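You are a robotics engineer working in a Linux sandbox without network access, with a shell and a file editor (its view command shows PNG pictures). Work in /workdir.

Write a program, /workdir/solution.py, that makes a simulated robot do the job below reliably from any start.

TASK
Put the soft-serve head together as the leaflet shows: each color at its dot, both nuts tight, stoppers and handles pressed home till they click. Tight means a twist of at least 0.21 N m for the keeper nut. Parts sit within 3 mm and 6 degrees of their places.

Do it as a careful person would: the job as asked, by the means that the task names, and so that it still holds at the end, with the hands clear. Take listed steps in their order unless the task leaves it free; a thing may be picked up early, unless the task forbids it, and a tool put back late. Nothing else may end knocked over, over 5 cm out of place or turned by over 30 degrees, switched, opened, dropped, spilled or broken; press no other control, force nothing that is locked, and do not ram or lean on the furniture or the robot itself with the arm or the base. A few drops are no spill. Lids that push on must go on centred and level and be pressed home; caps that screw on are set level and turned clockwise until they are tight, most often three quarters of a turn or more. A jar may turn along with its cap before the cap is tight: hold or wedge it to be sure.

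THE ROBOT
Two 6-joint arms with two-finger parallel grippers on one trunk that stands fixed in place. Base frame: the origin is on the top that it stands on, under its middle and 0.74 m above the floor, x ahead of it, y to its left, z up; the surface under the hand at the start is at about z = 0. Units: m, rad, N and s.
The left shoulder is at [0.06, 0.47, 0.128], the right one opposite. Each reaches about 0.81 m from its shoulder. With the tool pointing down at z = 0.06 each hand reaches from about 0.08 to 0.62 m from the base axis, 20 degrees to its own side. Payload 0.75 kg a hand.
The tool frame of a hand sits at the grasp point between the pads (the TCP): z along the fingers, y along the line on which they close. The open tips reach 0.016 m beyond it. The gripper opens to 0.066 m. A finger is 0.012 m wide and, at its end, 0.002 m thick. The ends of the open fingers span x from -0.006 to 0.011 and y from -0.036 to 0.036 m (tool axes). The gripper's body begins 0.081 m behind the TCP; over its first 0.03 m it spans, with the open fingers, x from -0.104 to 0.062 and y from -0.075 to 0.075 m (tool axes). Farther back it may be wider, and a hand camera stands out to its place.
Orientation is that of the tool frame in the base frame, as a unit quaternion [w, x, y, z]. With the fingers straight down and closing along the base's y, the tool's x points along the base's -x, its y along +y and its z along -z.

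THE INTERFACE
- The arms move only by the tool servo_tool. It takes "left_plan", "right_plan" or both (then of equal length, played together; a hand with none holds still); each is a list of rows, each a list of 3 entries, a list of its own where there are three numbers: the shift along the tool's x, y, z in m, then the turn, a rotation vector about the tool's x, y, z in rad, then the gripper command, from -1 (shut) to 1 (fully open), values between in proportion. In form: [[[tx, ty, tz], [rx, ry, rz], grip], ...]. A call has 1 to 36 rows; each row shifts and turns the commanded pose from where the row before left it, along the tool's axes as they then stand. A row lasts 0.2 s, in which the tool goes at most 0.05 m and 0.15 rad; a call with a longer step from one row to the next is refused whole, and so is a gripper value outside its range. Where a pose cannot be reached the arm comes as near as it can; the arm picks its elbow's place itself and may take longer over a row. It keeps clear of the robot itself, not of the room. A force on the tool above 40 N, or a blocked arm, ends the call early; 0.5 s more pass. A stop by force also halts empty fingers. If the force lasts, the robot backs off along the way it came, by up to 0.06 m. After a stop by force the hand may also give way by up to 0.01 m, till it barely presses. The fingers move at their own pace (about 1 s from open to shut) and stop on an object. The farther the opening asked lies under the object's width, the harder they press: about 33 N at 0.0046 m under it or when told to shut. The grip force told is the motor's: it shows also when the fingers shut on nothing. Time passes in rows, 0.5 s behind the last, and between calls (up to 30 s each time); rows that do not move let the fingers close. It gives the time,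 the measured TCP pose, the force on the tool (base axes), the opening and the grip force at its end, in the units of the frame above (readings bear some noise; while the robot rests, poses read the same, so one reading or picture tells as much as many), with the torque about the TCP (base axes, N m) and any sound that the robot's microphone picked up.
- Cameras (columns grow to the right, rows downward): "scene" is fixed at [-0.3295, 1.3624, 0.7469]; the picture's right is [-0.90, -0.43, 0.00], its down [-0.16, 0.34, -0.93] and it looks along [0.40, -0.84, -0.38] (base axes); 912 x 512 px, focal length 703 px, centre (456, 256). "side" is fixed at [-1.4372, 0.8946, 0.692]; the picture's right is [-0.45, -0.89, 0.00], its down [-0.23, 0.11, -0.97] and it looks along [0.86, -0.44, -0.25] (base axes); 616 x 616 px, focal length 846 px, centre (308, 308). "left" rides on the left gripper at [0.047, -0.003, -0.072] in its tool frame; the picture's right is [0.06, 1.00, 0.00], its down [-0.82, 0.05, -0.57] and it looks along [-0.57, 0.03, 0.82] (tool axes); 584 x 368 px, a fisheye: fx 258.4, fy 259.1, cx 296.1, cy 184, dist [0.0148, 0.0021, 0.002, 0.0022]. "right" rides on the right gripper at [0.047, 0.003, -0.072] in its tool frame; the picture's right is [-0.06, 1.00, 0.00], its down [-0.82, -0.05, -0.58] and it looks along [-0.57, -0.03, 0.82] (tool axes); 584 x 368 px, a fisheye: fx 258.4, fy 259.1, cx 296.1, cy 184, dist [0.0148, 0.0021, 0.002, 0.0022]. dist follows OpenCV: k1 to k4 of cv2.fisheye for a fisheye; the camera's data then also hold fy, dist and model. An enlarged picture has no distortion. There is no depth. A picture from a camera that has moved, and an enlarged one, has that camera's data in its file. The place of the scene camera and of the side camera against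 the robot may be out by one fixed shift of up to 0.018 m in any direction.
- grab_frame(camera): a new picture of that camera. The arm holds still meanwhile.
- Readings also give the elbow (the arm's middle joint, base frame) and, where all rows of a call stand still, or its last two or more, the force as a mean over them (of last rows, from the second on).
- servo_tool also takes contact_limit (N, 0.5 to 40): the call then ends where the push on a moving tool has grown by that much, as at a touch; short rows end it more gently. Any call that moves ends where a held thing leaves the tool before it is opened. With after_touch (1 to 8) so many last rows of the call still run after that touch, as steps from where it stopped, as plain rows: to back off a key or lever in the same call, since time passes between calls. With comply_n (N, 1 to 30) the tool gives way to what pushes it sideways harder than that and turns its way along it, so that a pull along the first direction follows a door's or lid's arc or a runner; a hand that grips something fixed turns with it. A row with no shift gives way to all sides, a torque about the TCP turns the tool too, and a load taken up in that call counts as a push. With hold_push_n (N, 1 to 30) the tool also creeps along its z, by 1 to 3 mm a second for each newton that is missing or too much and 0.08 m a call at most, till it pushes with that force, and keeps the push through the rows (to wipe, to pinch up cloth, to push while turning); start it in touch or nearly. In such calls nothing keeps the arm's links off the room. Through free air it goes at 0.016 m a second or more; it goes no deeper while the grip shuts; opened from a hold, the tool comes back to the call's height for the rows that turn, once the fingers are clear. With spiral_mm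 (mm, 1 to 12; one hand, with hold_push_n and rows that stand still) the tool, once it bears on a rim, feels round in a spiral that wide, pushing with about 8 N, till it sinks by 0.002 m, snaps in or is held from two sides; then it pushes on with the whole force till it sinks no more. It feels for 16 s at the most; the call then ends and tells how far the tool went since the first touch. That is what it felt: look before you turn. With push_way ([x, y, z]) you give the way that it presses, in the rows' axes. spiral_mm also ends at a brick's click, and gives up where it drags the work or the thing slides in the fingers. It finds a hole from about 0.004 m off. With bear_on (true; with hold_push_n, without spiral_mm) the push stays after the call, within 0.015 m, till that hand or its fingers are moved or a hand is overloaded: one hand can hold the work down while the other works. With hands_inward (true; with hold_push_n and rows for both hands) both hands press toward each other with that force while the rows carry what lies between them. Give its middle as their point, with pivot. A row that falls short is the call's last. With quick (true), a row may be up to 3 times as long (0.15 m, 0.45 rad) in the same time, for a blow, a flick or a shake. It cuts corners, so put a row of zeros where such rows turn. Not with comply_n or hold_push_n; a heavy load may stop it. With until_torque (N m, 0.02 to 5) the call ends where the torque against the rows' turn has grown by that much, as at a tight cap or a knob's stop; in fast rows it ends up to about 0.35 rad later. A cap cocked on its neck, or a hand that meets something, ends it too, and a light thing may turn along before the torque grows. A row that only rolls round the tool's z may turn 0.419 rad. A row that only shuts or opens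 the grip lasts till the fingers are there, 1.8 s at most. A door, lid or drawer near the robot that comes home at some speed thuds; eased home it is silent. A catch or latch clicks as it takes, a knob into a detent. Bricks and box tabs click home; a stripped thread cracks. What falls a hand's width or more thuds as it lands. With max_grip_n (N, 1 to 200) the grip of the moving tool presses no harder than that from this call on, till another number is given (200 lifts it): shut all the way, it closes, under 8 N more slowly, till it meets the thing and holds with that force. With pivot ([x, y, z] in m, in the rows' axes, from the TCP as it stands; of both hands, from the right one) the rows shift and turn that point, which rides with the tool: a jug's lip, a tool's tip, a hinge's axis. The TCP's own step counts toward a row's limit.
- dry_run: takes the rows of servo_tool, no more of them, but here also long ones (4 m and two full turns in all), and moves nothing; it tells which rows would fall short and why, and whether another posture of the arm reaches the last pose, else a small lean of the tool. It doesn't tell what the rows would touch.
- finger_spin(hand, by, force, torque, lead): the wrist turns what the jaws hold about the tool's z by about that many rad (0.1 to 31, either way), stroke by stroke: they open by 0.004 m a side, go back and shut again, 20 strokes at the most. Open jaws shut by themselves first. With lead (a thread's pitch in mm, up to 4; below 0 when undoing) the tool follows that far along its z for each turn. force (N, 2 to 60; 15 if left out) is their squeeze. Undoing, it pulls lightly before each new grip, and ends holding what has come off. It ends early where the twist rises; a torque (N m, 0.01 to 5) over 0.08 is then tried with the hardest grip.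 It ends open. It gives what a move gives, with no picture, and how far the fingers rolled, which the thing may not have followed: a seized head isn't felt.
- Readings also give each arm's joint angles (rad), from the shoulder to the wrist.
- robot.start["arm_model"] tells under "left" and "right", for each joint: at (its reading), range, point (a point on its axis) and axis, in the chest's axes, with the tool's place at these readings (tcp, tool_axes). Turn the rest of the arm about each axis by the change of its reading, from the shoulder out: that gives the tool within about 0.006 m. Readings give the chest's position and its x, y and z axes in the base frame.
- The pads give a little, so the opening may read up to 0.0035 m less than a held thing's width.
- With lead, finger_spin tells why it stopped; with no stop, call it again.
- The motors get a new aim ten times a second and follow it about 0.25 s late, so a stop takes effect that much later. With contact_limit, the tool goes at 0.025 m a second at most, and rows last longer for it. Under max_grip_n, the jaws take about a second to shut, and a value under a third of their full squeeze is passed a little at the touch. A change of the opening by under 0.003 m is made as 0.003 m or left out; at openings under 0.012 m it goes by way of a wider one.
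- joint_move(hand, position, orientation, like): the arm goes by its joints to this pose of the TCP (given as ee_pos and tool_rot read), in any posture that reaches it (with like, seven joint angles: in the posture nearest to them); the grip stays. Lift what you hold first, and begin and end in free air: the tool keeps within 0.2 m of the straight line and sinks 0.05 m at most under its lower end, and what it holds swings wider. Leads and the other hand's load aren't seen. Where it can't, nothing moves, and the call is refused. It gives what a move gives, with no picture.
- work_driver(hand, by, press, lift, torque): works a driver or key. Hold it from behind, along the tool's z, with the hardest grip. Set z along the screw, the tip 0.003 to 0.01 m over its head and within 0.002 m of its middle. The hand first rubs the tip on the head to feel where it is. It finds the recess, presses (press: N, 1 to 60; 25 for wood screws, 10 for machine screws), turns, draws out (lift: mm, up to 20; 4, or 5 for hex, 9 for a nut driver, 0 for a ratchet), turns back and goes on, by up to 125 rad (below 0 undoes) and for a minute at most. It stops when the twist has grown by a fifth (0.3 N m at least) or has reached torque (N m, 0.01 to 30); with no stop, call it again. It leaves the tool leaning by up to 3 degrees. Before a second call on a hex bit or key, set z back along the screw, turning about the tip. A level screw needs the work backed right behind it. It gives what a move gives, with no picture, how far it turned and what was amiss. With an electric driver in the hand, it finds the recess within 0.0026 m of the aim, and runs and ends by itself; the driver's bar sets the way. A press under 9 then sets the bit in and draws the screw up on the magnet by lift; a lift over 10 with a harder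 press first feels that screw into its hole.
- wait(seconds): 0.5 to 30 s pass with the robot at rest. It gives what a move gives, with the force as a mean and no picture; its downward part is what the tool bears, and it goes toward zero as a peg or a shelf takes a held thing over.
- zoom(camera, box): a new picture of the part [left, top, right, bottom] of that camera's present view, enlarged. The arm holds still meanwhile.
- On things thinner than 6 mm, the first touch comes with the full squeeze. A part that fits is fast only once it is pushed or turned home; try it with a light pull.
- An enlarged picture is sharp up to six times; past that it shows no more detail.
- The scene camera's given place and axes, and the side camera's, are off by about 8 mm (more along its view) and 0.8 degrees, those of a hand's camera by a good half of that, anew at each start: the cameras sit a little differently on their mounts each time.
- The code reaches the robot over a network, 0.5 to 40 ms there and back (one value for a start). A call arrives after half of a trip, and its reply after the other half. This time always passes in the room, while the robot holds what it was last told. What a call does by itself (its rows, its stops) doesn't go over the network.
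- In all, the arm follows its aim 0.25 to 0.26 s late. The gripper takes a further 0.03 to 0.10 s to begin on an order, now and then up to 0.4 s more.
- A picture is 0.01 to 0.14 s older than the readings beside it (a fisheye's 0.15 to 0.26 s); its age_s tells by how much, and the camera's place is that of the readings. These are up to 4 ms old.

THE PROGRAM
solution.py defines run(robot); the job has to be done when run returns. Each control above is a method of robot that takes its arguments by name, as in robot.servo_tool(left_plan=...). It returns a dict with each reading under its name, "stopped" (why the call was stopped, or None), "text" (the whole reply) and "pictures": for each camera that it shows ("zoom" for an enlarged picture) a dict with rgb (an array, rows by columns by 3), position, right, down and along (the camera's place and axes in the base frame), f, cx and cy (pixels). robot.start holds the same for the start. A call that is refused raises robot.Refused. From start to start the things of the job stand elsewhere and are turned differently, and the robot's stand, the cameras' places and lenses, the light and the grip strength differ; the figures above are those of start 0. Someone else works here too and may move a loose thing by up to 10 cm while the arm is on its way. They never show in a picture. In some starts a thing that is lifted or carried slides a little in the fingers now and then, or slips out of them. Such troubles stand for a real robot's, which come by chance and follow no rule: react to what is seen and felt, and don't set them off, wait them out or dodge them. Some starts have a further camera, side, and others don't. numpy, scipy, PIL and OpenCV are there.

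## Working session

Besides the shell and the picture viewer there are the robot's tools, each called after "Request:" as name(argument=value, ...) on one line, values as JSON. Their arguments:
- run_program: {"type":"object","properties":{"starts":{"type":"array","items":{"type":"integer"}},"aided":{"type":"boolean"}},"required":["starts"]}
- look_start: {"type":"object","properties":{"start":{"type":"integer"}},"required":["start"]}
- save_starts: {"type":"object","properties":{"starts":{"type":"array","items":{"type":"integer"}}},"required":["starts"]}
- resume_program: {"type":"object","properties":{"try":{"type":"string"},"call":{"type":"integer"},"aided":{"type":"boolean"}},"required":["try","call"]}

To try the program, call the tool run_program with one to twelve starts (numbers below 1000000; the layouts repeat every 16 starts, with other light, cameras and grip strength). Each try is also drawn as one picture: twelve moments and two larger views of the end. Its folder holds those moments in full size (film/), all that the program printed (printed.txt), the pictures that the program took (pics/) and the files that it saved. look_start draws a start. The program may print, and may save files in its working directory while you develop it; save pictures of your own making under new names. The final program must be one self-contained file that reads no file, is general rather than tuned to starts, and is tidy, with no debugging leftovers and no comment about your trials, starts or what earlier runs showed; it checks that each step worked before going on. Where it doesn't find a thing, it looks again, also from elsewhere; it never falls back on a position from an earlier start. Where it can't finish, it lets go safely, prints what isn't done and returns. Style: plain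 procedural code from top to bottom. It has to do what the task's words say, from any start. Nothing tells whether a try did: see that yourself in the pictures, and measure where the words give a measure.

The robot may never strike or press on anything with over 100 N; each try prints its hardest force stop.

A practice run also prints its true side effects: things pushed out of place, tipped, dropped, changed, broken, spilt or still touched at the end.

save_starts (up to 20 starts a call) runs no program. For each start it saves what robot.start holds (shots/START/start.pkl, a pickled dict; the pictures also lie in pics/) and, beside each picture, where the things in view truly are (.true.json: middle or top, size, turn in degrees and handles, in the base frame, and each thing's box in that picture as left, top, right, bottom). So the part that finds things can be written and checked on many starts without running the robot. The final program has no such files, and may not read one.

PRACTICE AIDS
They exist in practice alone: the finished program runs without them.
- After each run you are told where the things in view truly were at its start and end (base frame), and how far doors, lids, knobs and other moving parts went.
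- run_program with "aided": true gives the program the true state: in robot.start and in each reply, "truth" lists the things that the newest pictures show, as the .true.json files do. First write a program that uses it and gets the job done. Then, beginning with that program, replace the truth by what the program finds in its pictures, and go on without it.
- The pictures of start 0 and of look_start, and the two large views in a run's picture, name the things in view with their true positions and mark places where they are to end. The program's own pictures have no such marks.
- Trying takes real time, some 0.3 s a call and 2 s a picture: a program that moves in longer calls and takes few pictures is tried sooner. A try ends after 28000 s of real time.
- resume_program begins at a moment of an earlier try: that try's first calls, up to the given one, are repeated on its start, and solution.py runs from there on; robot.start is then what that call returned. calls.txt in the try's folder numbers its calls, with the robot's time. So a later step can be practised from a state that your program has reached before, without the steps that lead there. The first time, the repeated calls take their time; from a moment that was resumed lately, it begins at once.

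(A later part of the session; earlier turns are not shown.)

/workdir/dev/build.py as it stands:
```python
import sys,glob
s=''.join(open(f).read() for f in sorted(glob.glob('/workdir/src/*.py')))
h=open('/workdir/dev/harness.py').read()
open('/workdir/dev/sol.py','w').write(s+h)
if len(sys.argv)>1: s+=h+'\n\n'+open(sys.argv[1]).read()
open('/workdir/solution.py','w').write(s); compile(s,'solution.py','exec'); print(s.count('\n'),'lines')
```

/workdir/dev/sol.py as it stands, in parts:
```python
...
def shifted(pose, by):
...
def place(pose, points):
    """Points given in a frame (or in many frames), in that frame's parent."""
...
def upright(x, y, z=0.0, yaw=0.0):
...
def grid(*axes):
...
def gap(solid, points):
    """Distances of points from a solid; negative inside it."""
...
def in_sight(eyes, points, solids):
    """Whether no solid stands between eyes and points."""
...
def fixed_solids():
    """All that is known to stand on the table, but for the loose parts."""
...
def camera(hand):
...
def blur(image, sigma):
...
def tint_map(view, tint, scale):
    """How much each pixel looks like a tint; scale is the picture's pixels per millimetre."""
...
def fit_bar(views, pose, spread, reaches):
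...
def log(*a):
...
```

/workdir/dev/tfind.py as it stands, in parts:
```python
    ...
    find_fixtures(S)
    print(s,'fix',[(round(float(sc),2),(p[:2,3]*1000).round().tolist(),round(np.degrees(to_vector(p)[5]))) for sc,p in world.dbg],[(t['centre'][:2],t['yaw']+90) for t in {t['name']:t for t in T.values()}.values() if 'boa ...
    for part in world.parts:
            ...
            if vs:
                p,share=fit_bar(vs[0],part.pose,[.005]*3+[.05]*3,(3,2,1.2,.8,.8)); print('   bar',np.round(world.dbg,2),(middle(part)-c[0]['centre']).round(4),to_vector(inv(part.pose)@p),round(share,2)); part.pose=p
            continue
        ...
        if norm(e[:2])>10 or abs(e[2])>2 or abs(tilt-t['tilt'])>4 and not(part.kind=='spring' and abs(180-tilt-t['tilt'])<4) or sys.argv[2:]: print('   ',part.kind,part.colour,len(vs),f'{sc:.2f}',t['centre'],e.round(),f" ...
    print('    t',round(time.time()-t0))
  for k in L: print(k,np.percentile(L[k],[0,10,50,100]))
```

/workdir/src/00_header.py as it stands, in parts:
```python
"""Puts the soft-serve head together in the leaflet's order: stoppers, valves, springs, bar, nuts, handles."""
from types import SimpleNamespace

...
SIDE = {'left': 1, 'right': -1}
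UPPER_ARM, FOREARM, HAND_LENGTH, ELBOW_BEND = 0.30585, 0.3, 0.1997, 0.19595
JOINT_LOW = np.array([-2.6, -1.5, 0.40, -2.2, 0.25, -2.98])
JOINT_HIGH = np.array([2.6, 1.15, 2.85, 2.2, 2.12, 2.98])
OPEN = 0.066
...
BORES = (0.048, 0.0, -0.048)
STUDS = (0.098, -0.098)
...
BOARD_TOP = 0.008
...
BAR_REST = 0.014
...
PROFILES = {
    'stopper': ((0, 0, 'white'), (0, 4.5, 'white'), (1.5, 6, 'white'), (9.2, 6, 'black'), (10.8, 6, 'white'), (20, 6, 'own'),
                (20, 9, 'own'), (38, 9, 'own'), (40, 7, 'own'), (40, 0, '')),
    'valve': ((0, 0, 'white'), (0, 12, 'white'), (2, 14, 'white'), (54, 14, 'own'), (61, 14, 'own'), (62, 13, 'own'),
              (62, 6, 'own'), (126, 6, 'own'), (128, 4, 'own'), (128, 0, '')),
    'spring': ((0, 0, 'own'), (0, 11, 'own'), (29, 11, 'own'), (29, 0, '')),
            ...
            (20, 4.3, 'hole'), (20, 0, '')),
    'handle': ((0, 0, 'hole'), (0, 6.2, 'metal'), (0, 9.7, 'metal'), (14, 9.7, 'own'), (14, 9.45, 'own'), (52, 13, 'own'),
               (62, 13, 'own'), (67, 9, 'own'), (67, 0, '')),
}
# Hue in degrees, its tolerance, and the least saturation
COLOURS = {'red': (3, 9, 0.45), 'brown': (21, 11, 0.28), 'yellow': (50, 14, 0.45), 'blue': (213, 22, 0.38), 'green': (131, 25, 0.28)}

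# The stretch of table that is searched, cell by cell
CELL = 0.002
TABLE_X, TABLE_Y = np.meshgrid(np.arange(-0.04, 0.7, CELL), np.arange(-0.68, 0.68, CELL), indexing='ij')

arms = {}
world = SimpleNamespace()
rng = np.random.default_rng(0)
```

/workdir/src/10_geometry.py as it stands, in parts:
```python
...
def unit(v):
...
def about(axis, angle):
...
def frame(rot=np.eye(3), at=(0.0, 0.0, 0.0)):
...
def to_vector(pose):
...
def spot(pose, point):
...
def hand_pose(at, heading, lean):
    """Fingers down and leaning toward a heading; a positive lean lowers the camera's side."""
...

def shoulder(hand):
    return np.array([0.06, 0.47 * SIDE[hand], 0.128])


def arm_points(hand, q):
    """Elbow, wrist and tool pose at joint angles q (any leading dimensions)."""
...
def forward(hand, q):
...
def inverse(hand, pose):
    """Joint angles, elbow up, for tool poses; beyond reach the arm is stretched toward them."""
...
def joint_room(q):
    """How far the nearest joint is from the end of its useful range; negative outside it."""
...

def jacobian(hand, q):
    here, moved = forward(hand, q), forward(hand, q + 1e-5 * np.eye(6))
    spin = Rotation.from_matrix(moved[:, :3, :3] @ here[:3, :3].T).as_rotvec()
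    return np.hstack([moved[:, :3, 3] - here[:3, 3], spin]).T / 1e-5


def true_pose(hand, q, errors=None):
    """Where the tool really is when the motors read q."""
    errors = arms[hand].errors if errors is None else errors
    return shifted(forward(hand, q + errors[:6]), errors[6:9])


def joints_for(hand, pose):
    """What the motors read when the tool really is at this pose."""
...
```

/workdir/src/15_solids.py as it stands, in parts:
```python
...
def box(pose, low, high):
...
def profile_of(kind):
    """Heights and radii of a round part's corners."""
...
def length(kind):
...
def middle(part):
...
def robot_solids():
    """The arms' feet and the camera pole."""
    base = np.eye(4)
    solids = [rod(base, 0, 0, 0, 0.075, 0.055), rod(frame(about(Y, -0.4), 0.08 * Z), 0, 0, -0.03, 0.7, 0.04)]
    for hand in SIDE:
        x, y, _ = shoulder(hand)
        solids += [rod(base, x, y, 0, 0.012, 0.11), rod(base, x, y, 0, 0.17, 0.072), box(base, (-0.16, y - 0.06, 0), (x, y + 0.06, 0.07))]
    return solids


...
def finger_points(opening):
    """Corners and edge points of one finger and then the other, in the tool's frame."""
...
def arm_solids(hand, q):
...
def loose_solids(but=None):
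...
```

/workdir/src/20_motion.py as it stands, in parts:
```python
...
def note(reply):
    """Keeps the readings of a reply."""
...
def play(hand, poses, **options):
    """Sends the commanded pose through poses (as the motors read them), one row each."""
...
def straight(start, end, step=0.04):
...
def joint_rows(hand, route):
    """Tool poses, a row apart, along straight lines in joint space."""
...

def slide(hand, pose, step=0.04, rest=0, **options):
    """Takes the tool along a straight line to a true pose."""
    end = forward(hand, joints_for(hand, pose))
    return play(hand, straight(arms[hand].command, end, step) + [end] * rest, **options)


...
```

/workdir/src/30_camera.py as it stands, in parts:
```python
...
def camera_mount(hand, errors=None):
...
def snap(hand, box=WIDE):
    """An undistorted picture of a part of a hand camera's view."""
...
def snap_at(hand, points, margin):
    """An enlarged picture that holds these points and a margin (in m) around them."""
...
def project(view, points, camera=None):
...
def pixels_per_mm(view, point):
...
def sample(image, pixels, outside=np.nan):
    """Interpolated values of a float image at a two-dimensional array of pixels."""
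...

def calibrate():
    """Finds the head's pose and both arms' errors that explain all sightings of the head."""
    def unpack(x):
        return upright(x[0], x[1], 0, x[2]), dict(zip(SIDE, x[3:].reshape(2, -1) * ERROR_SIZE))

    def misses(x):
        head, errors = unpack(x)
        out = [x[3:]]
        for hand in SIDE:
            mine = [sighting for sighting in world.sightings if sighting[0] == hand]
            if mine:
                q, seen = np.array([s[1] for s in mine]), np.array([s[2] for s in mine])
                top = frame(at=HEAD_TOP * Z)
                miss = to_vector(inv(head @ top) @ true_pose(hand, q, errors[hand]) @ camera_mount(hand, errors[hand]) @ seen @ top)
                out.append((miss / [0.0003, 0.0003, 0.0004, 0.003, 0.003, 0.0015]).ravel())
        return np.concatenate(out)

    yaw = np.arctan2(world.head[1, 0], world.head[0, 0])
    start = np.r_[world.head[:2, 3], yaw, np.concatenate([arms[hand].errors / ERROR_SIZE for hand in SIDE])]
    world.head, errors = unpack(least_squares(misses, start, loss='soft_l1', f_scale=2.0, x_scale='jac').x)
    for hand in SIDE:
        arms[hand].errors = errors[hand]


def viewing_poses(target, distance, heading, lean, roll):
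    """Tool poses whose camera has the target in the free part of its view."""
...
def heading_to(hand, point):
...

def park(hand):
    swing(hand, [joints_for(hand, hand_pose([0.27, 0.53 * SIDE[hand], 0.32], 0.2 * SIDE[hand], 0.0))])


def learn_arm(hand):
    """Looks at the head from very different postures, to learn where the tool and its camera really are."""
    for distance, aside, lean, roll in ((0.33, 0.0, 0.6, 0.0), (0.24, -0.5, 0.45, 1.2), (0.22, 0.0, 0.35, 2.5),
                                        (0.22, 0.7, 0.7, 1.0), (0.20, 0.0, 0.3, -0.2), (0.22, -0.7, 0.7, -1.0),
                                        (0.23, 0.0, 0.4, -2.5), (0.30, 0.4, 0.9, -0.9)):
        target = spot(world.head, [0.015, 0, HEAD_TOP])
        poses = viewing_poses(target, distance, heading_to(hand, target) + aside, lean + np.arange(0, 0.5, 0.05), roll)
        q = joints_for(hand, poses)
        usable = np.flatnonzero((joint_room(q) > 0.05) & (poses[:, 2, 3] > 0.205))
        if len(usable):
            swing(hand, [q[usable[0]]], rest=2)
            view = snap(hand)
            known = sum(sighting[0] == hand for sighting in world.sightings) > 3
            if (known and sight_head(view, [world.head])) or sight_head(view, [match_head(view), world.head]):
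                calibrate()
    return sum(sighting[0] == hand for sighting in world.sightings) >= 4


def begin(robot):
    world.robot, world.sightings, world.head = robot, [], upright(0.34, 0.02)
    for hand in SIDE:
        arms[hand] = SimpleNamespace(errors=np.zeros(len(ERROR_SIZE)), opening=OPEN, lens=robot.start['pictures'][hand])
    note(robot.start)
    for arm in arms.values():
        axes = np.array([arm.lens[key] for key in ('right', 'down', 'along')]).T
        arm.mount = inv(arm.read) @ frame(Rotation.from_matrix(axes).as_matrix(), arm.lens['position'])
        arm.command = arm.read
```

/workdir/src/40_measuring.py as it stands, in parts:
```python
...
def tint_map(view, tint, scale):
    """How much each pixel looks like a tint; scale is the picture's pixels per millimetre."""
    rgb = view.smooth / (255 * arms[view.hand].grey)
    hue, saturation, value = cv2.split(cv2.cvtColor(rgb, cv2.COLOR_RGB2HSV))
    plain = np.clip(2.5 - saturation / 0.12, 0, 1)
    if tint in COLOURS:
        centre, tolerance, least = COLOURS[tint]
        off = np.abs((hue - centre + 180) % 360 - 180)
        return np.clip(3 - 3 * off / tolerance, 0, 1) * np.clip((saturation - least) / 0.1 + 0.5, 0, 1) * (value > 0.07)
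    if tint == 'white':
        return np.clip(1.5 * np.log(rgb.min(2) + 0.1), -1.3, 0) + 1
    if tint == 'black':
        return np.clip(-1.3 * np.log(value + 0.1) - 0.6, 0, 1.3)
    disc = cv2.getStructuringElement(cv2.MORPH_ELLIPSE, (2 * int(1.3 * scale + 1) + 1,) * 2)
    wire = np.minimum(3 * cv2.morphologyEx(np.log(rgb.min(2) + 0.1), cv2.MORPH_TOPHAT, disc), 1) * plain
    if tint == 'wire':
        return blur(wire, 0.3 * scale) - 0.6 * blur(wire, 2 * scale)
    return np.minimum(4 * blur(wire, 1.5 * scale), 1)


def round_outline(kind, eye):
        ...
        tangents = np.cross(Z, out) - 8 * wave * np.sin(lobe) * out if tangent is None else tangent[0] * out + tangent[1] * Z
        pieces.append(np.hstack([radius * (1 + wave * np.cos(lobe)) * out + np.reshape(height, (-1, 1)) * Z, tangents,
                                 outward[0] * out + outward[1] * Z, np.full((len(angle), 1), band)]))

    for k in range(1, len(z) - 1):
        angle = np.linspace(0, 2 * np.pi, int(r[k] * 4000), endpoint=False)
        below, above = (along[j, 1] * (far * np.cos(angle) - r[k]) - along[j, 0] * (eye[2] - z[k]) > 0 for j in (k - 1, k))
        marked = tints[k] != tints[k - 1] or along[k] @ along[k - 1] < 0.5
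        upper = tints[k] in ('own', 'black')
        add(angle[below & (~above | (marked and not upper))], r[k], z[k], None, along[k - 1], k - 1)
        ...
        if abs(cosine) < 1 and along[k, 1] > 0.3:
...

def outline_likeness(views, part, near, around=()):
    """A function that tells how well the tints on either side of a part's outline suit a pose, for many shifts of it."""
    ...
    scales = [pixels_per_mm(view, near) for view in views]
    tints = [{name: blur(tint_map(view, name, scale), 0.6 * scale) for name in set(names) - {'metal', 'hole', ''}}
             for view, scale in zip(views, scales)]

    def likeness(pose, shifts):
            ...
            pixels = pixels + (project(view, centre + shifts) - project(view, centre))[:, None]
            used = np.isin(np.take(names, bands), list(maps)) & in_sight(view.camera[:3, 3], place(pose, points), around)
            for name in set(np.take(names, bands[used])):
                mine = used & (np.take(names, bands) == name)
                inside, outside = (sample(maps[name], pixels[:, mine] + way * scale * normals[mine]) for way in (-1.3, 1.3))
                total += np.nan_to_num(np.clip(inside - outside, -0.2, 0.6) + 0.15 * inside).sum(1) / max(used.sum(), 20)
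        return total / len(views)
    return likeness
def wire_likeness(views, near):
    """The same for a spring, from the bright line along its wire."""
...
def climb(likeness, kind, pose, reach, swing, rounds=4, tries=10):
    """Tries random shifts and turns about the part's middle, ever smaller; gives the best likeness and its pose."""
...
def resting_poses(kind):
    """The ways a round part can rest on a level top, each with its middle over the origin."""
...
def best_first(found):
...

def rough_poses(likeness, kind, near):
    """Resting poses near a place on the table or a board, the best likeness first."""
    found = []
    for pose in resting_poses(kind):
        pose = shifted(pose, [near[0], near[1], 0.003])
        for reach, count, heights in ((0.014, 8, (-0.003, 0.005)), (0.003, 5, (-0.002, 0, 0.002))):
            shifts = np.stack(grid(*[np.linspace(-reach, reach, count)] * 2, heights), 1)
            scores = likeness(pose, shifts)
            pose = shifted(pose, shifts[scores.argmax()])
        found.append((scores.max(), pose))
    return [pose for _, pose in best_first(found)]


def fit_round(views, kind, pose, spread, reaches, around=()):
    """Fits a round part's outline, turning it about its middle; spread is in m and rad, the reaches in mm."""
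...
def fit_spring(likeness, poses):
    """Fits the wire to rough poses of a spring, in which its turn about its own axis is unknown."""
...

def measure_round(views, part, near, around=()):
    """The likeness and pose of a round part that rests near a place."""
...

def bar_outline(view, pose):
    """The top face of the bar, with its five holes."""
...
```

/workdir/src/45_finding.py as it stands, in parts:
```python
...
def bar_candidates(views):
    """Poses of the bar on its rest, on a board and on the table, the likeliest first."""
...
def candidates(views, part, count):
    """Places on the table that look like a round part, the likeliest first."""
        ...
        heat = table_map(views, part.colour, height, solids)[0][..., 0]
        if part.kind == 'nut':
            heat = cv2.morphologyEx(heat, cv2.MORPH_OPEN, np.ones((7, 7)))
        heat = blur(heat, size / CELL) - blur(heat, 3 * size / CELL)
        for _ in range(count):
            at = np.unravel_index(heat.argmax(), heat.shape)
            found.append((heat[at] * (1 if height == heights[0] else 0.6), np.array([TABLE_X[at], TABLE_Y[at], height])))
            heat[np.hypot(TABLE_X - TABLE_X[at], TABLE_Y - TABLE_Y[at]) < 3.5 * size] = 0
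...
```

View /workdir/view/a.png

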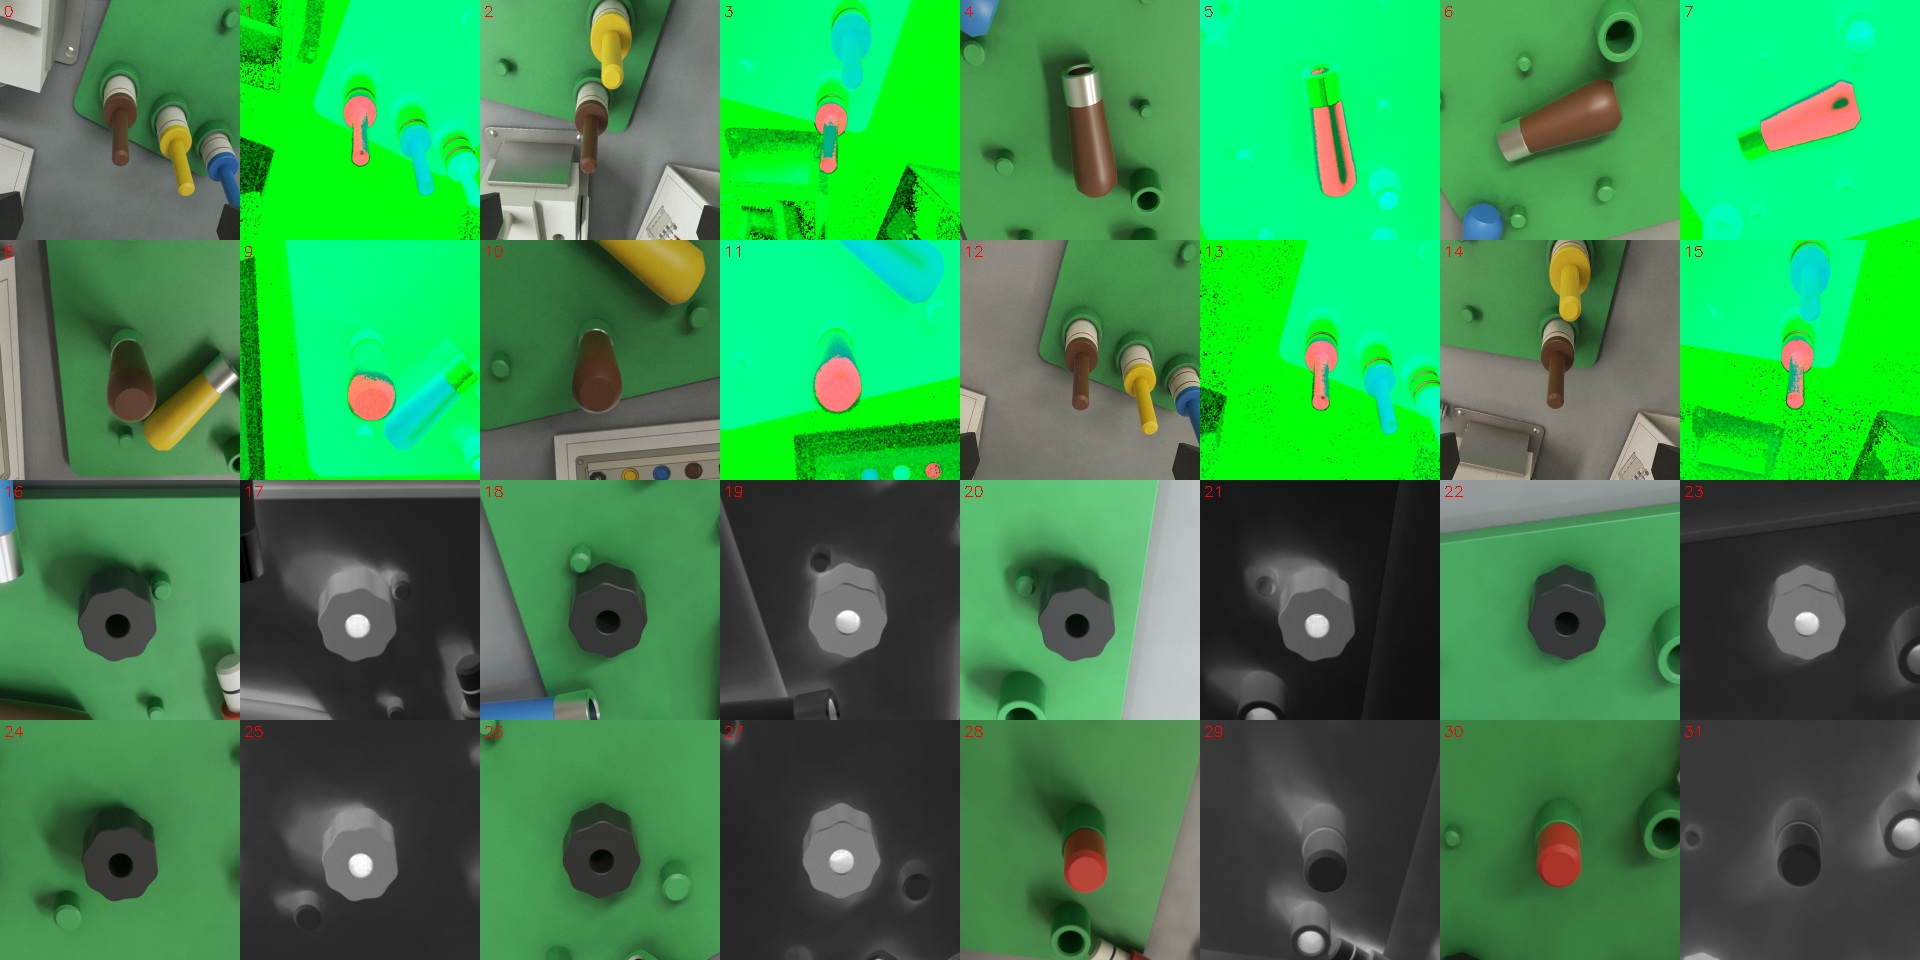

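```bash
cd /workdir; python3 - <<'E'
p='/workdir/src/00_header.py'; s=open(p).read()
a=s.index("# Hue in degrees"); b=s.index("# The stretch")
s=s[:a]+'''TINT_RANK = ('', 'metal', 'white', 'own', 'black', 'hole')  # an edge between two tints is known by the later one
# Ranges of hue, in degrees, and of saturation
COLOURS = {'red': (-12, 11, 0.42, 2), 'brown': (9, 72, 0.19, 0.63), 'yellow': (38, 68, 0.55, 2), 'blue': (190, 235, 0.36, 2),
           'green': (105, 155, 0.28, 2)}

'''+s[b:]
s=s.replace("'handle': ((0, 0, 'hole')","'handle': ((0, 0, '')")
open(p,'w').write(s)
p='/workdir/src/40_measuring.py'; s=open(p).read()
a=s.index("        centre, tolerance, least"); b=s.index("    disc = cv2")
s=s[:a]+'''        low, high, least, most = COLOURS[tint]
        hue = (hue + 90) % 360 - 90
        return (np.clip(np.minimum(hue - low, high - hue) / 5 + 0.5, 0, 1) * (value > 0.06)
                * np.clip(np.minimum(saturation - least, most - saturation) / 0.1 + 0.5, 0, 1))
    if tint == 'white':
        return np.clip(1.5 * np.log(rgb.min(2) + 0.1), -1.3, 0) + 1
    if tint in ('black', 'hole'):
        return np.maximum(-np.log(value + 0.02) - 0.6, 0)
'''+s[b:]
s=s.replace("upper = tints[k] in ('own', 'black')","upper = TINT_RANK.index(tints[k]) >= TINT_RANK.index(tints[k - 1])")
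s=s.replace("set(names) - {'metal', 'hole', ''}","set(names) - {'metal', ''}")
s=s.replace("""                total += np.nan_to_num(np.clip(inside - outside, -0.2, 0.6) + 0.15 * inside).sum(1) / max(used.sum(), 20)
""","""                suits = np.nan_to_num(np.clip(inside - outside, -0.2, 0.6) + 0.15 * np.minimum(inside, 1))
                total += suits.sum(1) * (3 if name == 'hole' else 1) / max(used.sum(), 20)
""")
a=s.index("def rough_poses"); b=s.index("def fit_round")
s=s[:a]+'''def rough_poses(likeness, kind, near):
    """Resting poses near a place on the table or a board, each with its likeness; the first stands upright."""
    found = []
    for pose in resting_poses(kind):
        pose = shifted(pose, [near[0], near[1], 0.003])
        for reach, count, heights in ((0.0175, 8, (-0.003, 0.005)), (0.003, 5, (-0.002, 0, 0.002))):
            shifts = np.stack(grid(*[np.linspace(-reach, reach, count)] * 2, heights), 1)
            scores = likeness(pose, shifts)
            pose = shifted(pose, shifts[scores.argmax()])
        found.append((scores.max(), pose))
    return found


'''+s[b:]
a=s.index("def measure_round"); b=s.index("def bar_outline")
s=s[:a]+'''def measure_round(views, part, near):
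    """The likeness and pose of a round part that rests near a place."""
    likeness = outline_likeness(views, part, near)
    standing, *others = rough_poses(likeness, part.kind, near)
    poses = [pose for _, pose in [standing] + best_first(others)]
    if part.kind == 'spring':
        return fit_spring(wire_likeness(views, near), poses[:24])
    around = [solid for solid in fixed_solids() if gap(solid, near) < 0.08]
    found = []
    for pose, swing in zip(poses, (0, 0.15, 0.15, 0.15)):
        pose = climb(likeness, part.kind, pose, 0.002, [swing, swing, 0], rounds=5)[1]
        pose, share = fit_round(views, part.kind, pose, (0.004, 0.15), (2, 1.5, 1, 0.6, 0.5), around)
        found.append((likeness(pose, np.zeros((1, 3)))[0] + 0.4 * share + 0.03 * (pose[2, 2] > 0.997), pose))
    return best_first(found)[0]


'''+s[b:]
s=s.replace("def outline_likeness(views, part, near, around=()):","def outline_likeness(views, part, near):").replace(" & in_sight(view.camera[:3, 3], place(pose, points), around)\n            for name","\n            for name")
open(p,'w').write(s)
E
python3 dev/build.py; cd dev; sed -i "s/^    print(s,'fix'/    if sys.argv[2:]: print(s,'fix'/; s/; print('   bar'/; sys.argv[2:] and print('   bar'/; s/print('    t',round/print('  done',s,round/" tfind.py
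export OMP_NUM_THREADS=1 OPENBLAS_NUM_THREADS=1; python3 tfind.py "(0,1,2,3,5,8)" > /tmp/a.txt & python3 tfind.py "(10,11,12,13,14,15)" >/tmp/b.txt; wait; cat /tmp/a.txt /tmp/b.txt | cut -c1-250
```

```text
937 lines
    valve brown 2 0.58 [0.435, 0.255, 0.072] [ 3. -1. -6.] 0/0 [ 0.003 -0.001 -0.004]
    spring coil 1 0.42 [0.466, 0.158, 0.015] [ 0. -1.  6.] 1/0 [0.004 0.    0.001]
  done 0 27
    handle brown 2 0.80 [0.443, -0.242, 0.02] [ 1. -3. -2.] 86/87 [-0.007 -0.008 -0.002]
    nut black rank 1 [0.5, 0.45, 0.4, 0.4] [ 0.498 -0.614  0.016]
    spring coil 1 0.56 [0.448, 0.066, 0.015] [10. -1. -3.] 28/0 [ 0.004 -0.008  0.001]
  done 1 24
    spring coil 2 0.27 [0.165, 0.247, 0.015] [-4.  2.  2.] 1/0 [-0.001  0.001  0.001]
  done 2 25
    valve brown 2 0.41 [0.4, 0.223, 0.072] [ -1.   5. -14.] 4/0 [-0.008  0.003 -0.004]
    spring coil 2 0.33 [0.282, -0.072, 0.017] [-6.  2.  3.] 26/15 [-0.014  0.006 -0.001]
    spring coil rank 1 [0.26, 0.23, 0.2, 0.1] [ 0.636 -0.524  0.016]
  done 3 27
    handle brown 2 0.87 [0.398, -0.231, 0.02] [ 3.  2. -2.] 87/87 [-0.008  0.007 -0.002]
    nut black NONE [0.47, 0.38, 0.37, 0.37] [array([ 0.494, -0.612,  0.016]), array([ 0.412, -0.616,  0.016]), array([ 0.318, -0.616,  0.016]), array([ 0.472, -0.614,  0.016])] [[0.087, -0.264, 0.01]]
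  done 5 26
    nut black rank 1 [0.38, 0.32, 0.26, 0.25] [ 0.698 -0.158  0.016]
    nut black rank 3 [0.38, 0.26, 0.25, 0.23] [ 0.698 -0.158  0.016]
  done 8 27
valve [0.4074 0.6995 0.7911 0.8377]
handle [0.7051 0.8135 0.8973 0.9518]
stopper [0.7729 0.8406 0.8972 0.9937]
nut [0.7626 0.9002 1.0604 1.1241]
spring [0.2735 0.3192 0.3583 0.5579]
  done 10 27
  done 11 25
    spring coil 2 0.36 [0.362, 0.278, 0.011] [-4.  1.  3.] 90/90 [-0.004 -0.002  0.005]
    spring coil rank 2 [0.28, 0.27, 0.27, 0.24] [0.496 0.61  0.016]
  done 12 24
    handle brown 2 0.91 [0.44, -0.22, 0.019] [-2. -0. -3.] 85/85 [-0.01   0.008 -0.001]
    handle blue 2 0.93 [0.443, -0.363, 0.012] [-3. -1. -2.] 86/87 [-0.013 -0.007  0.006]
    stopper red rank 1 [0.2, 0.18, 0.07, 0.05] [ 0.634 -0.452  0.016]
  done 13 27
    spring coil 1 0.42 [0.458, 0.192, 0.015] [ 3.  2. -3.] 1/0 [0.    0.002 0.001]
    spring coil rank 2 [0.23, 0.19, 0.17, 0.17] [ 0.634 -0.496  0.016]
    spring coil rank 2 [0.23, 0.19, 0.17, 0.06] [ 0.634 -0.496  0.016]
  done 14 27
    handle brown 1 0.95 [0.563, -0.228, 0.012] [ 4.  0. -3.] 87/87 [-0.003 -0.006  0.006]
    stopper red rank 1 [0.25, 0.2, 0.15, 0.06] [ 0.656 -0.504  0.016]
    nut black rank 1 [0.55, 0.54, 0.49, 0.45] [ 0.438 -0.03   0.016]
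    nut black rank 1 [0.55, 0.5, 0.45, 0.42] [ 0.438 -0.03   0.016]
    spring coil rank 1 [0.29, 0.28, 0.25, 0.16] [ 0.638 -0.494  0.016]
    spring coil rank 1 [0.29, 0.25, 0.16, 0.12] [ 0.638 -0.494  0.016]
  done 15 26
valve [0.7443 0.762  0.806  0.8421]
handle [0.8087 0.8633 0.9119 0.981 ]
stopper [0.638  0.6829 0.8632 0.9029]
nut [0.951  0.987  1.0909 1.1266]
spring [0.2807 0.3232 0.36   0.4806]
```

```bash
cd /workdir
python3 - <<'E'
p='/workdir/src/00_header.py'; s=open(p).read()
s=s.replace("np.arange(-0.04, 0.7, CELL), np.arange(-0.68, 0.68, CELL)","np.arange(-0.02, 0.66, CELL), np.arange(-0.6, 0.66, CELL)")
s=s.replace("JOINT_LOW = np.array([-2.6, -1.5, 0.40,","JOINT_LOW = np.array([-2.6, -1.5, 0.42,")
s=s.replace('''rng = np.random.default_rng(0)
''','''rng = np.random.default_rng(0)


class Setback(Exception):
    """A step didn't go as planned."""
''')
open(p,'w').write(s)
p='/workdir/src/45_finding.py'; s=open(p).read()
s=s.replace('''        if part.kind == 'nut':
            heat = cv2.morphologyEx(heat, cv2.MORPH_OPEN, np.ones((7, 7)))
        heat = blur(heat, size / CELL) - blur(heat, 3 * size / CELL)
''','''        if part.kind == 'nut':
            heat = cv2.morphologyEx(np.minimum(heat, 1), cv2.MORPH_OPEN, np.ones((7, 7)))
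        heat = blur(heat, 0.8 * size / CELL)
        ring = [np.roll(heat, np.round(4 * size / CELL * np.array([np.cos(a), np.sin(a)])).astype(int), (0, 1)) for a in np.arange(12) * np.pi / 6]
        heat = heat - np.sort(ring, 0)[-5:].mean(0)
''')
open(p,'w').write(s)
p='/workdir/src/15_solids.py'; s=open(p).read()
s+='''

def balls(low, high, radius):
    """Balls (x, y, z, radius) that fill a box."""
    axes = [np.linspace(a + radius, b - radius, max(1, int(np.ceil((b - a) / (1.5 * radius)) - 1))) for a, b in zip(low, high)]
    return np.stack(grid(*axes, [radius]), 1)


def hand_balls(opening):
    """The hand in the tool's frame; all but the fingers has some room to spare."""
    fingers = finger_points(opening).reshape(-1, 3)
    body = np.vstack([balls((-0.022, -0.076, -0.094), (0.022, 0.076, -0.064), 0.015), balls((0.036, -0.016, -0.11), (0.066, 0.016, -0.068), 0.015),
                      balls((-0.106, -0.028, -0.132), (-0.02, 0.028, -0.1), 0.016), balls((-0.124, -0.028, -0.16), (-0.06, 0.028, -0.118), 0.018),
                      balls((-0.04, -0.04, -0.24), (0.04, 0.04, -0.09), 0.04)])
    return np.vstack([np.c_[fingers, np.zeros(len(fingers))], body + [0, 0, 0, 0.004]])


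def part_balls(kind, pose):
    if kind == 'bar':
        local = balls((-0.015, -0.112, -0.002), (0.015, 0.112, 0.01), 0.006)
    else:
        heights = np.arange(0.006, length(kind) - 0.003, 0.007)
        local = np.stack([0 * heights, 0 * heights, heights, np.interp(heights, *profile_of(kind))], 1)
    return np.c_[place(pose, local[:, :3]), local[:, 3]]


def clearance(hand, q, shape, solids):
    """How near an arm, with this shape at its end, comes to the table, itself or a solid, for each row of joint angles."""
    elbow, wrist, poses = arm_points(hand, q)
    points, radii = place(poses, shape[:, :3]), shape[:, 3]
    upper, out = (elbow - shoulder(hand))[:, None], points - shoulder(hand)
    own = norm(out - upper * np.clip((out * upper).sum(-1, keepdims=True) / UPPER_ARM ** 2, 0, 1), axis=-1) - 0.05
    least = (np.minimum(points[..., 2], own) - radii).min(1)
    forearm = np.linspace(elbow, wrist, 6, axis=1)
    for solid in solids:
        near = gap(solid, poses[:, :3, 3] - 0.08 * poses[:, :3, 2]) < 0.22
        if near.any():
            least[near] = np.minimum(least[near], (gap(solid, points[near]) - radii).min(1))
        if solid[1].max() > 0.1:
            least = np.minimum(least, gap(solid, forearm).min(1) - 0.045)
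    return least


def obstacles(hand, but=None):
    """All that a hand has to keep off, the walls and the unsearched back of the table included."""
    base, other = np.eye(4), other_hand(hand)
    room = [box(base, (0.69, -1, 0), (1, 1, 1)), box(base, (-1, -1, 0), (1, -0.66, 1)), box(base, (0.6, -1, 0), (1, 1, 0.08))]
    return room + fixed_solids() + loose_solids(but) + arm_solids(other, joints_for(other, parking_pose(other)))
'''
open(p,'w').write(s)
p='/workdir/src/10_geometry.py'; s=open(p).read()
s=s.replace('''def shoulder(hand):''','''def other_hand(hand):
    return 'left' if hand == 'right' else 'right'


def parking_pose(hand):
    return hand_pose([0.27, 0.51 * SIDE[hand], 0.36], 0.15 * SIDE[hand], 0.0)


def shoulder(hand):''')
a=s.index("def jacobian"); b=s.index("def true_pose")
open(p,'w').write(s)
p='/workdir/src/20_motion.py'; s=open(p).read()
a=s.index("def slide(")
s=s[:a]+'''def follow(hand, pose, step=0.03, rest=0, **options):
    """Takes the tool along a straight line to a true pose, allowing for how far it now trails its command."""
    arm = arms[hand]
    end = forward(hand, joints_for(hand, pose) + inverse(hand, arm.command) - arm.q)
    return play(hand, straight(arm.command, end, step) + [end] * rest, **options)


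def nudge(hand, by, step=0.04, rest=0, **options):
    end = shifted(arms[hand].command, by)
    return play(hand, straight(arms[hand].command, end, step) + [end] * rest, **options)


def set_fingers(hand, opening, **options):
    arms[hand].opening = opening
    return play(hand, [arms[hand].command], **options)


def swing(hand, route, rest=0):
    """Takes the arm through joint angles."""
    rows = joint_rows(hand, [inverse(hand, arms[hand].command), *route])
    arms[hand].parked = False
    if not play(hand, rows + rows[-1:] * rest):
        raise Setback(world.reply['stopped'])
    if np.abs(arms[hand].q - route[-1]).max() > 0.2:
        raise Setback('the arm fell short')


def carried_shape(hand):
    arm = arms[hand]
    shape = hand_balls(max(arm.width, arm.opening))
    shape = np.vstack([shape[:160].reshape(16, 5, 2, 4)[:, ::2].reshape(-1, 4), shape[160:]])
    return shape if arm.part is None else np.vstack([shape, part_balls(arm.part.kind, arm.held)])


def find_route(hand, goal):
    """Joint angles to pass through to a goal, well clear of everything; None if there is no such way."""
    shape, solids = carried_shape(hand), obstacles(hand, arms[hand].part)
    ends = np.array([arms[hand].q, goal])
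    ends_at, ends_clear = forward(hand, ends), clearance(hand, ends + arms[hand].errors[:6], shape, solids)

    def is_free(route):
        q = np.vstack([np.linspace(a, b, int(np.abs((b - a) * [60, 60, 45, 25, 25, 15]).max()) + 2) for a, b in zip(route, route[1:])])
        away = norm(forward(hand, q)[:, None, :3, 3] - ends_at[:, :3, 3], axis=2)
        wanted = np.minimum((np.minimum(ends_clear, 0.012) - 0.003 + 0.25 * away).min(1), 0.028)
        return joint_room(q[5:]).min(initial=1) > -0.05 and np.all(clearance(hand, q + arms[hand].errors[:6], shape, solids) > wanted)

    def raised(pose, height, inward):
        at = pose[:3, 3] + (shoulder(hand) - pose[:3, 3]) * [inward, inward, 0]
        return inverse(hand, frame(pose[:3, :3], [at[0], at[1], max(at[2], height)]))

    routes = [ends]
    for height, inward in zip(*grid((0.14, 0.22, 0.28, 0.34), (0, 0.1, 0.25))):
        first, last = (raised(pose, height, inward) for pose in ends_at)
        routes += [[ends[0], first, goal], [ends[0], last, goal], [ends[0], first, last, goal]]
    for _ in range(60):
        first, last = (raised(pose, rng.uniform(0.1, 0.34), rng.uniform(-0.05, 0.1)) for pose in ends_at)
        routes.append([ends[0], first, (first + last) / 2 + rng.normal(size=6) * 0.3 - [0, 0.2, 0, 0, 0, 0], last, goal])
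    return next((route[1:] for route in routes if is_free(route)), None)


def travel(hand, goal, rest=0):
    """Takes an arm to joint angles, with the other one out of the way."""
    other = other_hand(hand)
    if not arms[other].parked:
        park(other)
    route = find_route(hand, goal)
    if route is None:
        raise Setback('no free way for the arm')
    swing(hand, route, rest)


def park(hand):
    goal = joints_for(hand, parking_pose(hand))
    route = find_route(hand, goal)
    if route is None:
        raise Setback('no free way to park the arm')
    swing(hand, route)
    arms[hand].parked = True


def reset_posture(hand):
    """Parks an arm that is in free air by its joints, elbow up, whatever its posture is."""
    q = inverse(hand, parking_pose(hand))
    x, y, z, w = Rotation.from_matrix(parking_pose(hand)[:3, :3]).as_quat().tolist()
    like = np.insert(q * [-SIDE[hand], 1, 1, -SIDE[hand], 1, -SIDE[hand]], 2, 0.0)
    note(world.robot.joint_move(hand=hand, position=parking_pose(hand)[:3, 3].tolist(), orientation=[w, x, y, z], like=like.tolist()))
    arms[hand].command, arms[hand].parked = parking_pose(hand), True
'''
open(p,'w').write(s)
p='/workdir/src/30_camera.py'; s=open(p).read()
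a=s.index("def park(hand)"); b=s.index("def learn_arm")
s=s[:a]+s[b:]
s=s.replace('''            swing(hand, [q[usable[0]]], rest=2)
            view = snap(hand)
''','''            swing(hand, [q[usable[0]]], rest=2)
            view = snap(hand)
            pixels = view.smooth[:300:6, ::6].reshape(-1, 3)
            greys.append(pixels[(pixels.min(1) > 60) & (pixels.max(1) < 235) & (pixels.min(1) > 0.7 * pixels.max(1))])
''').replace('''to learn where the tool and its camera really are."""
''','''to learn where the tool and its camera really are."""
    greys = [np.full((1, 3), 128.0)]
''').replace('''                calibrate()
    return''','''                calibrate()
    greys = np.vstack(greys)
    arms[hand].grey = np.median(greys / greys.mean(1, keepdims=True), 0).astype(np.float32)
    return''')
s=s.replace("opening=OPEN, lens=robot.start['pictures'][hand])","opening=OPEN, lens=robot.start['pictures'][hand], part=None, parked=False)")
s=s.replace("    for hand in SIDE:\n        arms[hand] = Simple","    world.fixtures, world.parts = {}, []\n    for hand in SIDE:\n        arms[hand] = Simple")
open(p,'w').write(s)
E
cat > src/50_looking.py <<'E'


# ---------------------------------------------------------------- looking for parts

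def nearer_hand(point):
    return 'left' if point[1] > 0 else 'right'


def go_and_look(hand, points, distance, liking, but=None):
    """Takes a hand's camera to where it sees points unhidden; liking(ways from them to the camera) rates the places."""
    target = points.mean(0)
    scale, aside, lean, roll = grid((1, 1.3), np.arange(-np.pi, np.pi, np.pi / 8), (0.05, 0.25, 0.45, 0.65, 0.85), (0, -0.9, 0.9, -1.8, 1.8))
    poses = viewing_poses(target, scale * distance, heading_to(hand, target) + aside, lean, roll)
    q, eyes = joints_for(hand, poses), spot(poses, camera_mount(hand)[:3, 3])
    cost = 0.1 * np.abs(q - arms[hand].q).max(1) + 0.08 * np.abs(q[:, 3]) + 0.6 * scale - liking(unit(eyes - target))
    usable = np.flatnonzero((joint_room(q) > 0.08) & (q[:, 4] > 0.5))
    usable = usable[np.argsort(cost[usable])]
    solids = obstacles(hand, but)
    screens = [solid for solid in solids if gap(solid, target) < 0.25 and solid is not world.fixtures.get('unknown', [0])[0]]
    usable = usable[clearance(hand, q[usable] + arms[hand].errors[:6], carried_shape(hand), obstacles(hand)) > 0.025][:150]
    hidden = 1 - in_sight(eyes[usable, None], points[None], screens).mean(1)
    for k in usable[np.argsort(cost[usable] + 3 * hidden)][:5]:
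        if find_route(hand, q[k]) is not None:
            return travel(hand, q[k], rest=2)
    raise Setback('no place to look from')


def close_ups(hand, points, but=None):
    """Two enlarged pictures of some points, from well apart."""
    views, target = [], points.mean(0)

    def liking(ways):
        apart = [np.minimum(np.arccos(ways @ unit(view.camera[:3, 3] - target)), 0.85) for view in views]
        return 2 * sum(apart) - np.abs(np.arccos(ways[:, 2]) - 0.55)

    for _ in range(2):
        go_and_look(hand, points, 0.2 + np.ptp(points, axis=0).max() / 2, liking, but)
        views.append(snap_at(hand, points, 0.025))
    return views


def survey(hand, places):
    """Wide pictures of places on the table, from as nearly above as may be."""
    views = []
    for x, y in places:
        go_and_look(hand, np.array([[x, y, 0.01]]), 0.38, lambda ways: -1.5 * np.arccos(ways[:, 2]))
        views.append(snap(hand))
    return views


def survey_table():
    places = ((0.2, 0.02), (0.14, 0.24), (0.28, 0.42), (0.46, 0.42), (0.36, 0.24), (0.48, 0.17), (0.44, 0.0))
    return [view for hand in sorted(SIDE, key=lambda hand: arms[hand].parked) for view in survey(hand, np.array(places) * [1, SIDE[hand]])]


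def around(near, kind):
    """Points that mark out the room which a part may take up near a place."""
    reach = {'valve': 0.012, 'handle': 0.025}.get(kind, 0.013)
    points = near + reach * np.array([X, -X, Y, -Y])
    return np.vstack([points, near + [0, 0, {'valve': 0.06, 'handle': 0.02}.get(kind, 0.0)]]) if near[2] < 0.2 else points


def settled(kind, pose):
    """A pose, lifted or lowered onto the table or a board if it is within the measuring error of one."""
    z, r = (np.zeros(1), np.zeros(1)) if kind == 'bar' else profile_of(kind)
    lowest = pose[2, 3] + np.min(z * pose[2, 2] - r * np.hypot(*pose[:2, 2]))
    levels = np.array([0, BAR_REST] if kind == 'bar' else [0, BOARD_TOP]) - lowest
    lift = levels[np.abs(levels).argmin()]
    return shifted(pose, lift * Z) if abs(lift) < 0.0035 else pose


def examine(part, near):
    """Looks closely at a place (for the bar, a pose) and keeps the part's pose if it is there."""
    if part.kind == 'bar':
        views = close_ups(nearer_hand(near[:3, 3]), place(near, [[0, y, 0.01] for y in STUDS + BORES]), part)
        pose, score = fit_bar(views, near, [0.005] * 3 + [0.05] * 3, (4, 3, 2, 1.2, 0.8, 0.8))
    else:
        views = close_ups(nearer_hand(near), around(near, part.kind), part)
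        score, pose = measure_round(views, part, near)
    taken = any(other is not part and other.pose is not None and other.kind == part.kind
                and norm(middle(other) - spot(pose, length(part.kind) / 2 * Z)) < 0.013 for other in world.parts)
    log('examine', part.kind, part.colour, f'{score:.2f}', to_vector(pose), taken)
    if score < LEAST_LIKENESS[part.kind] or taken:
        return False
    part.pose, part.views = settled(part.kind, pose), views[-1:]
    return True


def search(part, views):
    """Examines the places where wide pictures seem to show a part, till it is found."""
    part.pose, world.dbg = None, []
    places = bar_candidates(views) if part.kind == 'bar' else candidates(views, part, 6)
    log('candidates', part.kind, world.dbg[:6])
    for near in places:
        key = (part.kind, part.colour, near[:3, 3] if part.kind == 'bar' else near)
        if not any(key[:2] == seen[:2] and norm(key[2] - seen[2]) < 0.012 for seen in world.empty):
            try:
                if examine(part, near):
                    return True
            except Setback as setback:
                log('   ', setback)
            world.empty.append(key)
    return False


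def read_dots():
    """The colour of the dot under each bore."""
    dots = place(world.head, [[-0.029, y, 0.0887] for y in BORES])
    scores = np.zeros((3, 3))
    for hand in sorted(SIDE, key=lambda hand: arms[hand].parked):
        go_and_look(hand, dots, 0.24, lambda ways: 2 * np.minimum(-ways @ world.head[:3, 0], 0.6))
        view = snap_at(hand, dots, 0.02)
        scale = pixels_per_mm(view, dots[1])
        scores += [sample(blur(tint_map(view, colour, scale), scale), project(view, dots)[None], 0.0)[0] for colour in FLAVOURS]
        order = max(permutations(range(3)), key=lambda order: scores[order, range(3)].sum())
        log('dots', scores.round(2).tolist())
        if np.sort(scores[order, range(3)])[1] > 0.5:
            return [FLAVOURS[k] for k in order]
    raise Setback('the dots cannot be read')
E
cat > src/60_planning.py <<'E'


# ---------------------------------------------------------------- choosing grasps

def grasps_of(kind):
    """Ways to hold a part: the tool's pose in the part's frame, the width, and a cost.

    The angle between the fingers and the part's axis is positive where the camera is on the side of its foot.
    """
    found = []
    for angle, tip in zip(*grid(np.radians(GRASP_ANGLES[kind]), (0.005, 0.009, 0.014))):
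        height = GRASP_HEIGHT[kind]
        width = 0.03 if kind == 'bar' else 2 * np.interp(height, *profile_of(kind)) + 0.001 * (kind == 'nut')
        found.append((hand_pose(height * Z, 0, angle) @ frame(at=(-0.003, 0, tip - 0.016)), width, 25 * (0.014 - tip)))
    if kind in ('spring', 'stopper', 'nut'):
        for angle in (-np.pi / 2, np.pi / 2):
            pose = frame(about(X, angle), length(kind) / 2 * Z) @ frame(at=(-0.003, 0, -0.011))
            found.append((pose, length(kind), 1.5))
    return [SimpleNamespace(pose=pose, width=width, cost=cost) for pose, width, cost in found]


def spins_for(kind, pose, grasp):
    """Turns about a part's own axis at which a grasp is worth trying."""
    if kind == 'bar':
        return np.array([-np.pi / 2, np.pi / 2])
    if abs(pose[2, 2]) > 0.6:
        return np.arange(0, 2 * np.pi, np.pi / 18)
    down, fingers = -pose[2, :3], grasp.pose[:3, 2]
    straight_down = np.arctan2(down[1], down[0]) - np.arctan2(fingers[1], fingers[0])
    return straight_down + (np.array([0, -0.2, 0.2]) if abs(grasp.pose[2, 1]) < 0.5 else np.arange(-0.75, 0.8, 0.25))


def postures(hand, kind, poses, grasp, solids, rise, spare=0.005):
    """For each of a part's poses, the cost and tool pose of the best way to have it in a grasp, coming from above."""
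    spins = [spins_for(kind, pose, grasp) for pose in poses]
    owner = np.repeat(np.arange(len(poses)), [len(spin) for spin in spins])
    tools = np.array(poses)[owner] @ frame(about(Z, np.concatenate(spins))) @ grasp.pose
    lean = np.arccos(np.clip(-tools[:, 2, 2], -1, 1))
    q = joints_for(hand, tools)
    room = np.minimum(joint_room(q), joint_room(joints_for(hand, shifted(tools, rise * Z))))
    cost = np.full(len(tools), np.inf)
    good = np.flatnonzero((lean < 1.15) & (room > 0))
    if len(good):
        clear = clearance(hand, q[good] + arms[hand].errors[:6], hand_balls(grasp.width + 2 * spare), solids)
        cost[good] = (0.5 * lean[good] ** 2 + 2 * np.maximum(0.3 - room[good], 0) + 0.15 * np.abs(q[good, 3])
                      + 0.7 * np.maximum(0.8 - q[good, 4], 0) + np.where(clear > 0.001, 200 * np.maximum(0.005 - clear, 0), np.inf))
    best = [np.flatnonzero(owner == k)[cost[owner == k].argmin()] for k in range(len(poses))]
    return cost[best], tools[best]


def resting_places(part):
    """Poses in which a part may be laid down for a new grasp."""
    spots = np.stack(grid(np.arange(0.1, 0.52, 0.02), np.arange(-0.5, 0.51, 0.02), [0.01]), 1)
    free = np.min([gap(solid, spots) for solid in obstacles('left', part)], 0)
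    free[np.hypot(spots[:, 0] - 0.06, np.abs(spots[:, 1]) - 0.47) < 0.2] = 0
    chosen = []
    while free.max() > length(part.kind) / 2 + 0.02 and len(chosen) < 14:
        chosen.append((spots[free.argmax()] * [1, 1, 0], 20 * max(0.06 - free.max(), 0)))
        free[norm(spots - spots[free.argmax()], axis=1) < 0.1] = 0
    poses = [pose for pose in resting_poses(part.kind) if abs(pose[2, 2]) < 0.1][::2] + [frame()] * (part.kind in ('nut', 'spring'))
    return [shifted(pose, at) for at, _ in chosen for pose in poses], np.repeat([cost for _, cost in chosen], len(poses))


def either_way(part, pose):
    """A spring is the same either way up."""
    return [pose] + [pose @ frame(about(X, np.pi), length('spring') * Z)] * (part.kind == 'spring')


def plan_move(part, goal):
    """The cheapest next move that brings a part to its goal: straight there, or to a resting place for a new grasp."""
    solids = {hand: obstacles(hand, part) for hand in SIDE}
    options = []
    for hand, grasp in product(SIDE, grasps_of(part.kind)):
        starts = either_way(part, part.pose)
        costs, tools = postures(hand, part.kind, starts, grasp, solids[hand], LIFT[part.kind])
        costs += [2 * sum(hand == tried and norm(pose - tool) < 0.3 for tried, pose in part.failed) for tool in tools]
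        end = postures(hand, part.kind, [goal.pose], grasp, solids[hand], goal.rise, 0.003)[0][0] if hand in goal.hands else np.inf
        end += goal.liking(grasp)
        options.append(SimpleNamespace(hand=hand, grasp=grasp, start=starts[costs.argmin()], tool=tools[costs.argmin()],
                                       pick=costs.min() + grasp.cost, end=end, rest=None))
    best = min(options, key=lambda option: option.pick + option.end)
    best.cost = best.pick + best.end
    places, place_costs = resting_places(part) if best.cost > 2.0 and part.kind != 'bar' else ([], [])
    if len(places):
        there = lambda option: postures(option.hand, part.kind, places, option.grasp, solids[option.hand], 0.04)[0]
        enders, pickers = (sorted(options, key=key)[:12] for key in (lambda o: o.end + o.grasp.cost, lambda o: o.pick))
        onward = np.min([there(option) + option.grasp.cost + option.end for option in enders], 0)
        for option in pickers:
            costs = option.pick + there(option) + place_costs + np.minimum(onward, 9) + 0.3
            if costs.min() < best.cost:
                best = SimpleNamespace(**{**vars(option), 'cost': costs.min(), 'rest': places[costs.argmin()]})
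    if not np.isfinite(best.cost):
        raise Setback('no grasp can be found')
    return best
E
python3 - <<'E'
p='/workdir/src/00_header.py'; s=open(p).read()
s=s.replace("from types import","from itertools import permutations, product\nfrom types import")
s=s.replace("# The stretch of","""FLAVOURS = ('brown', 'blue', 'yellow')
LEAST_LIKENESS = {'stopper': 0.55, 'valve': 0.6, 'spring': 0.2, 'bar': 0.5, 'nut': 0.68, 'handle': 0.62}

# Where parts are held, at which angles to their axis, and how far they are lifted before they travel
GRASP_HEIGHT = {'stopper': 0.031, 'valve': 0.112, 'spring': 0.016, 'bar': 0.004, 'nut': 0.013, 'handle': 0.055}
GRASP_ANGLES = {kind: (0, 15, 25, 35, 45, 52, 60, 75, 90, 110, 135, -15, -30, -45, -60, -75, -90, -110, -135) for kind in PROFILES}
GRASP_ANGLES['bar'] = (0, 10, 20, 27, 35, 42, -10, -20, -30)
LIFT = {'stopper': 0.045, 'valve': 0.045, 'spring': 0.04, 'bar': 0.04, 'nut': 0.04, 'handle': 0.04}

# The stretch of""")
open(p,'w').write(s)
E
python3 dev/build.py
```

```text
1291 lines
```

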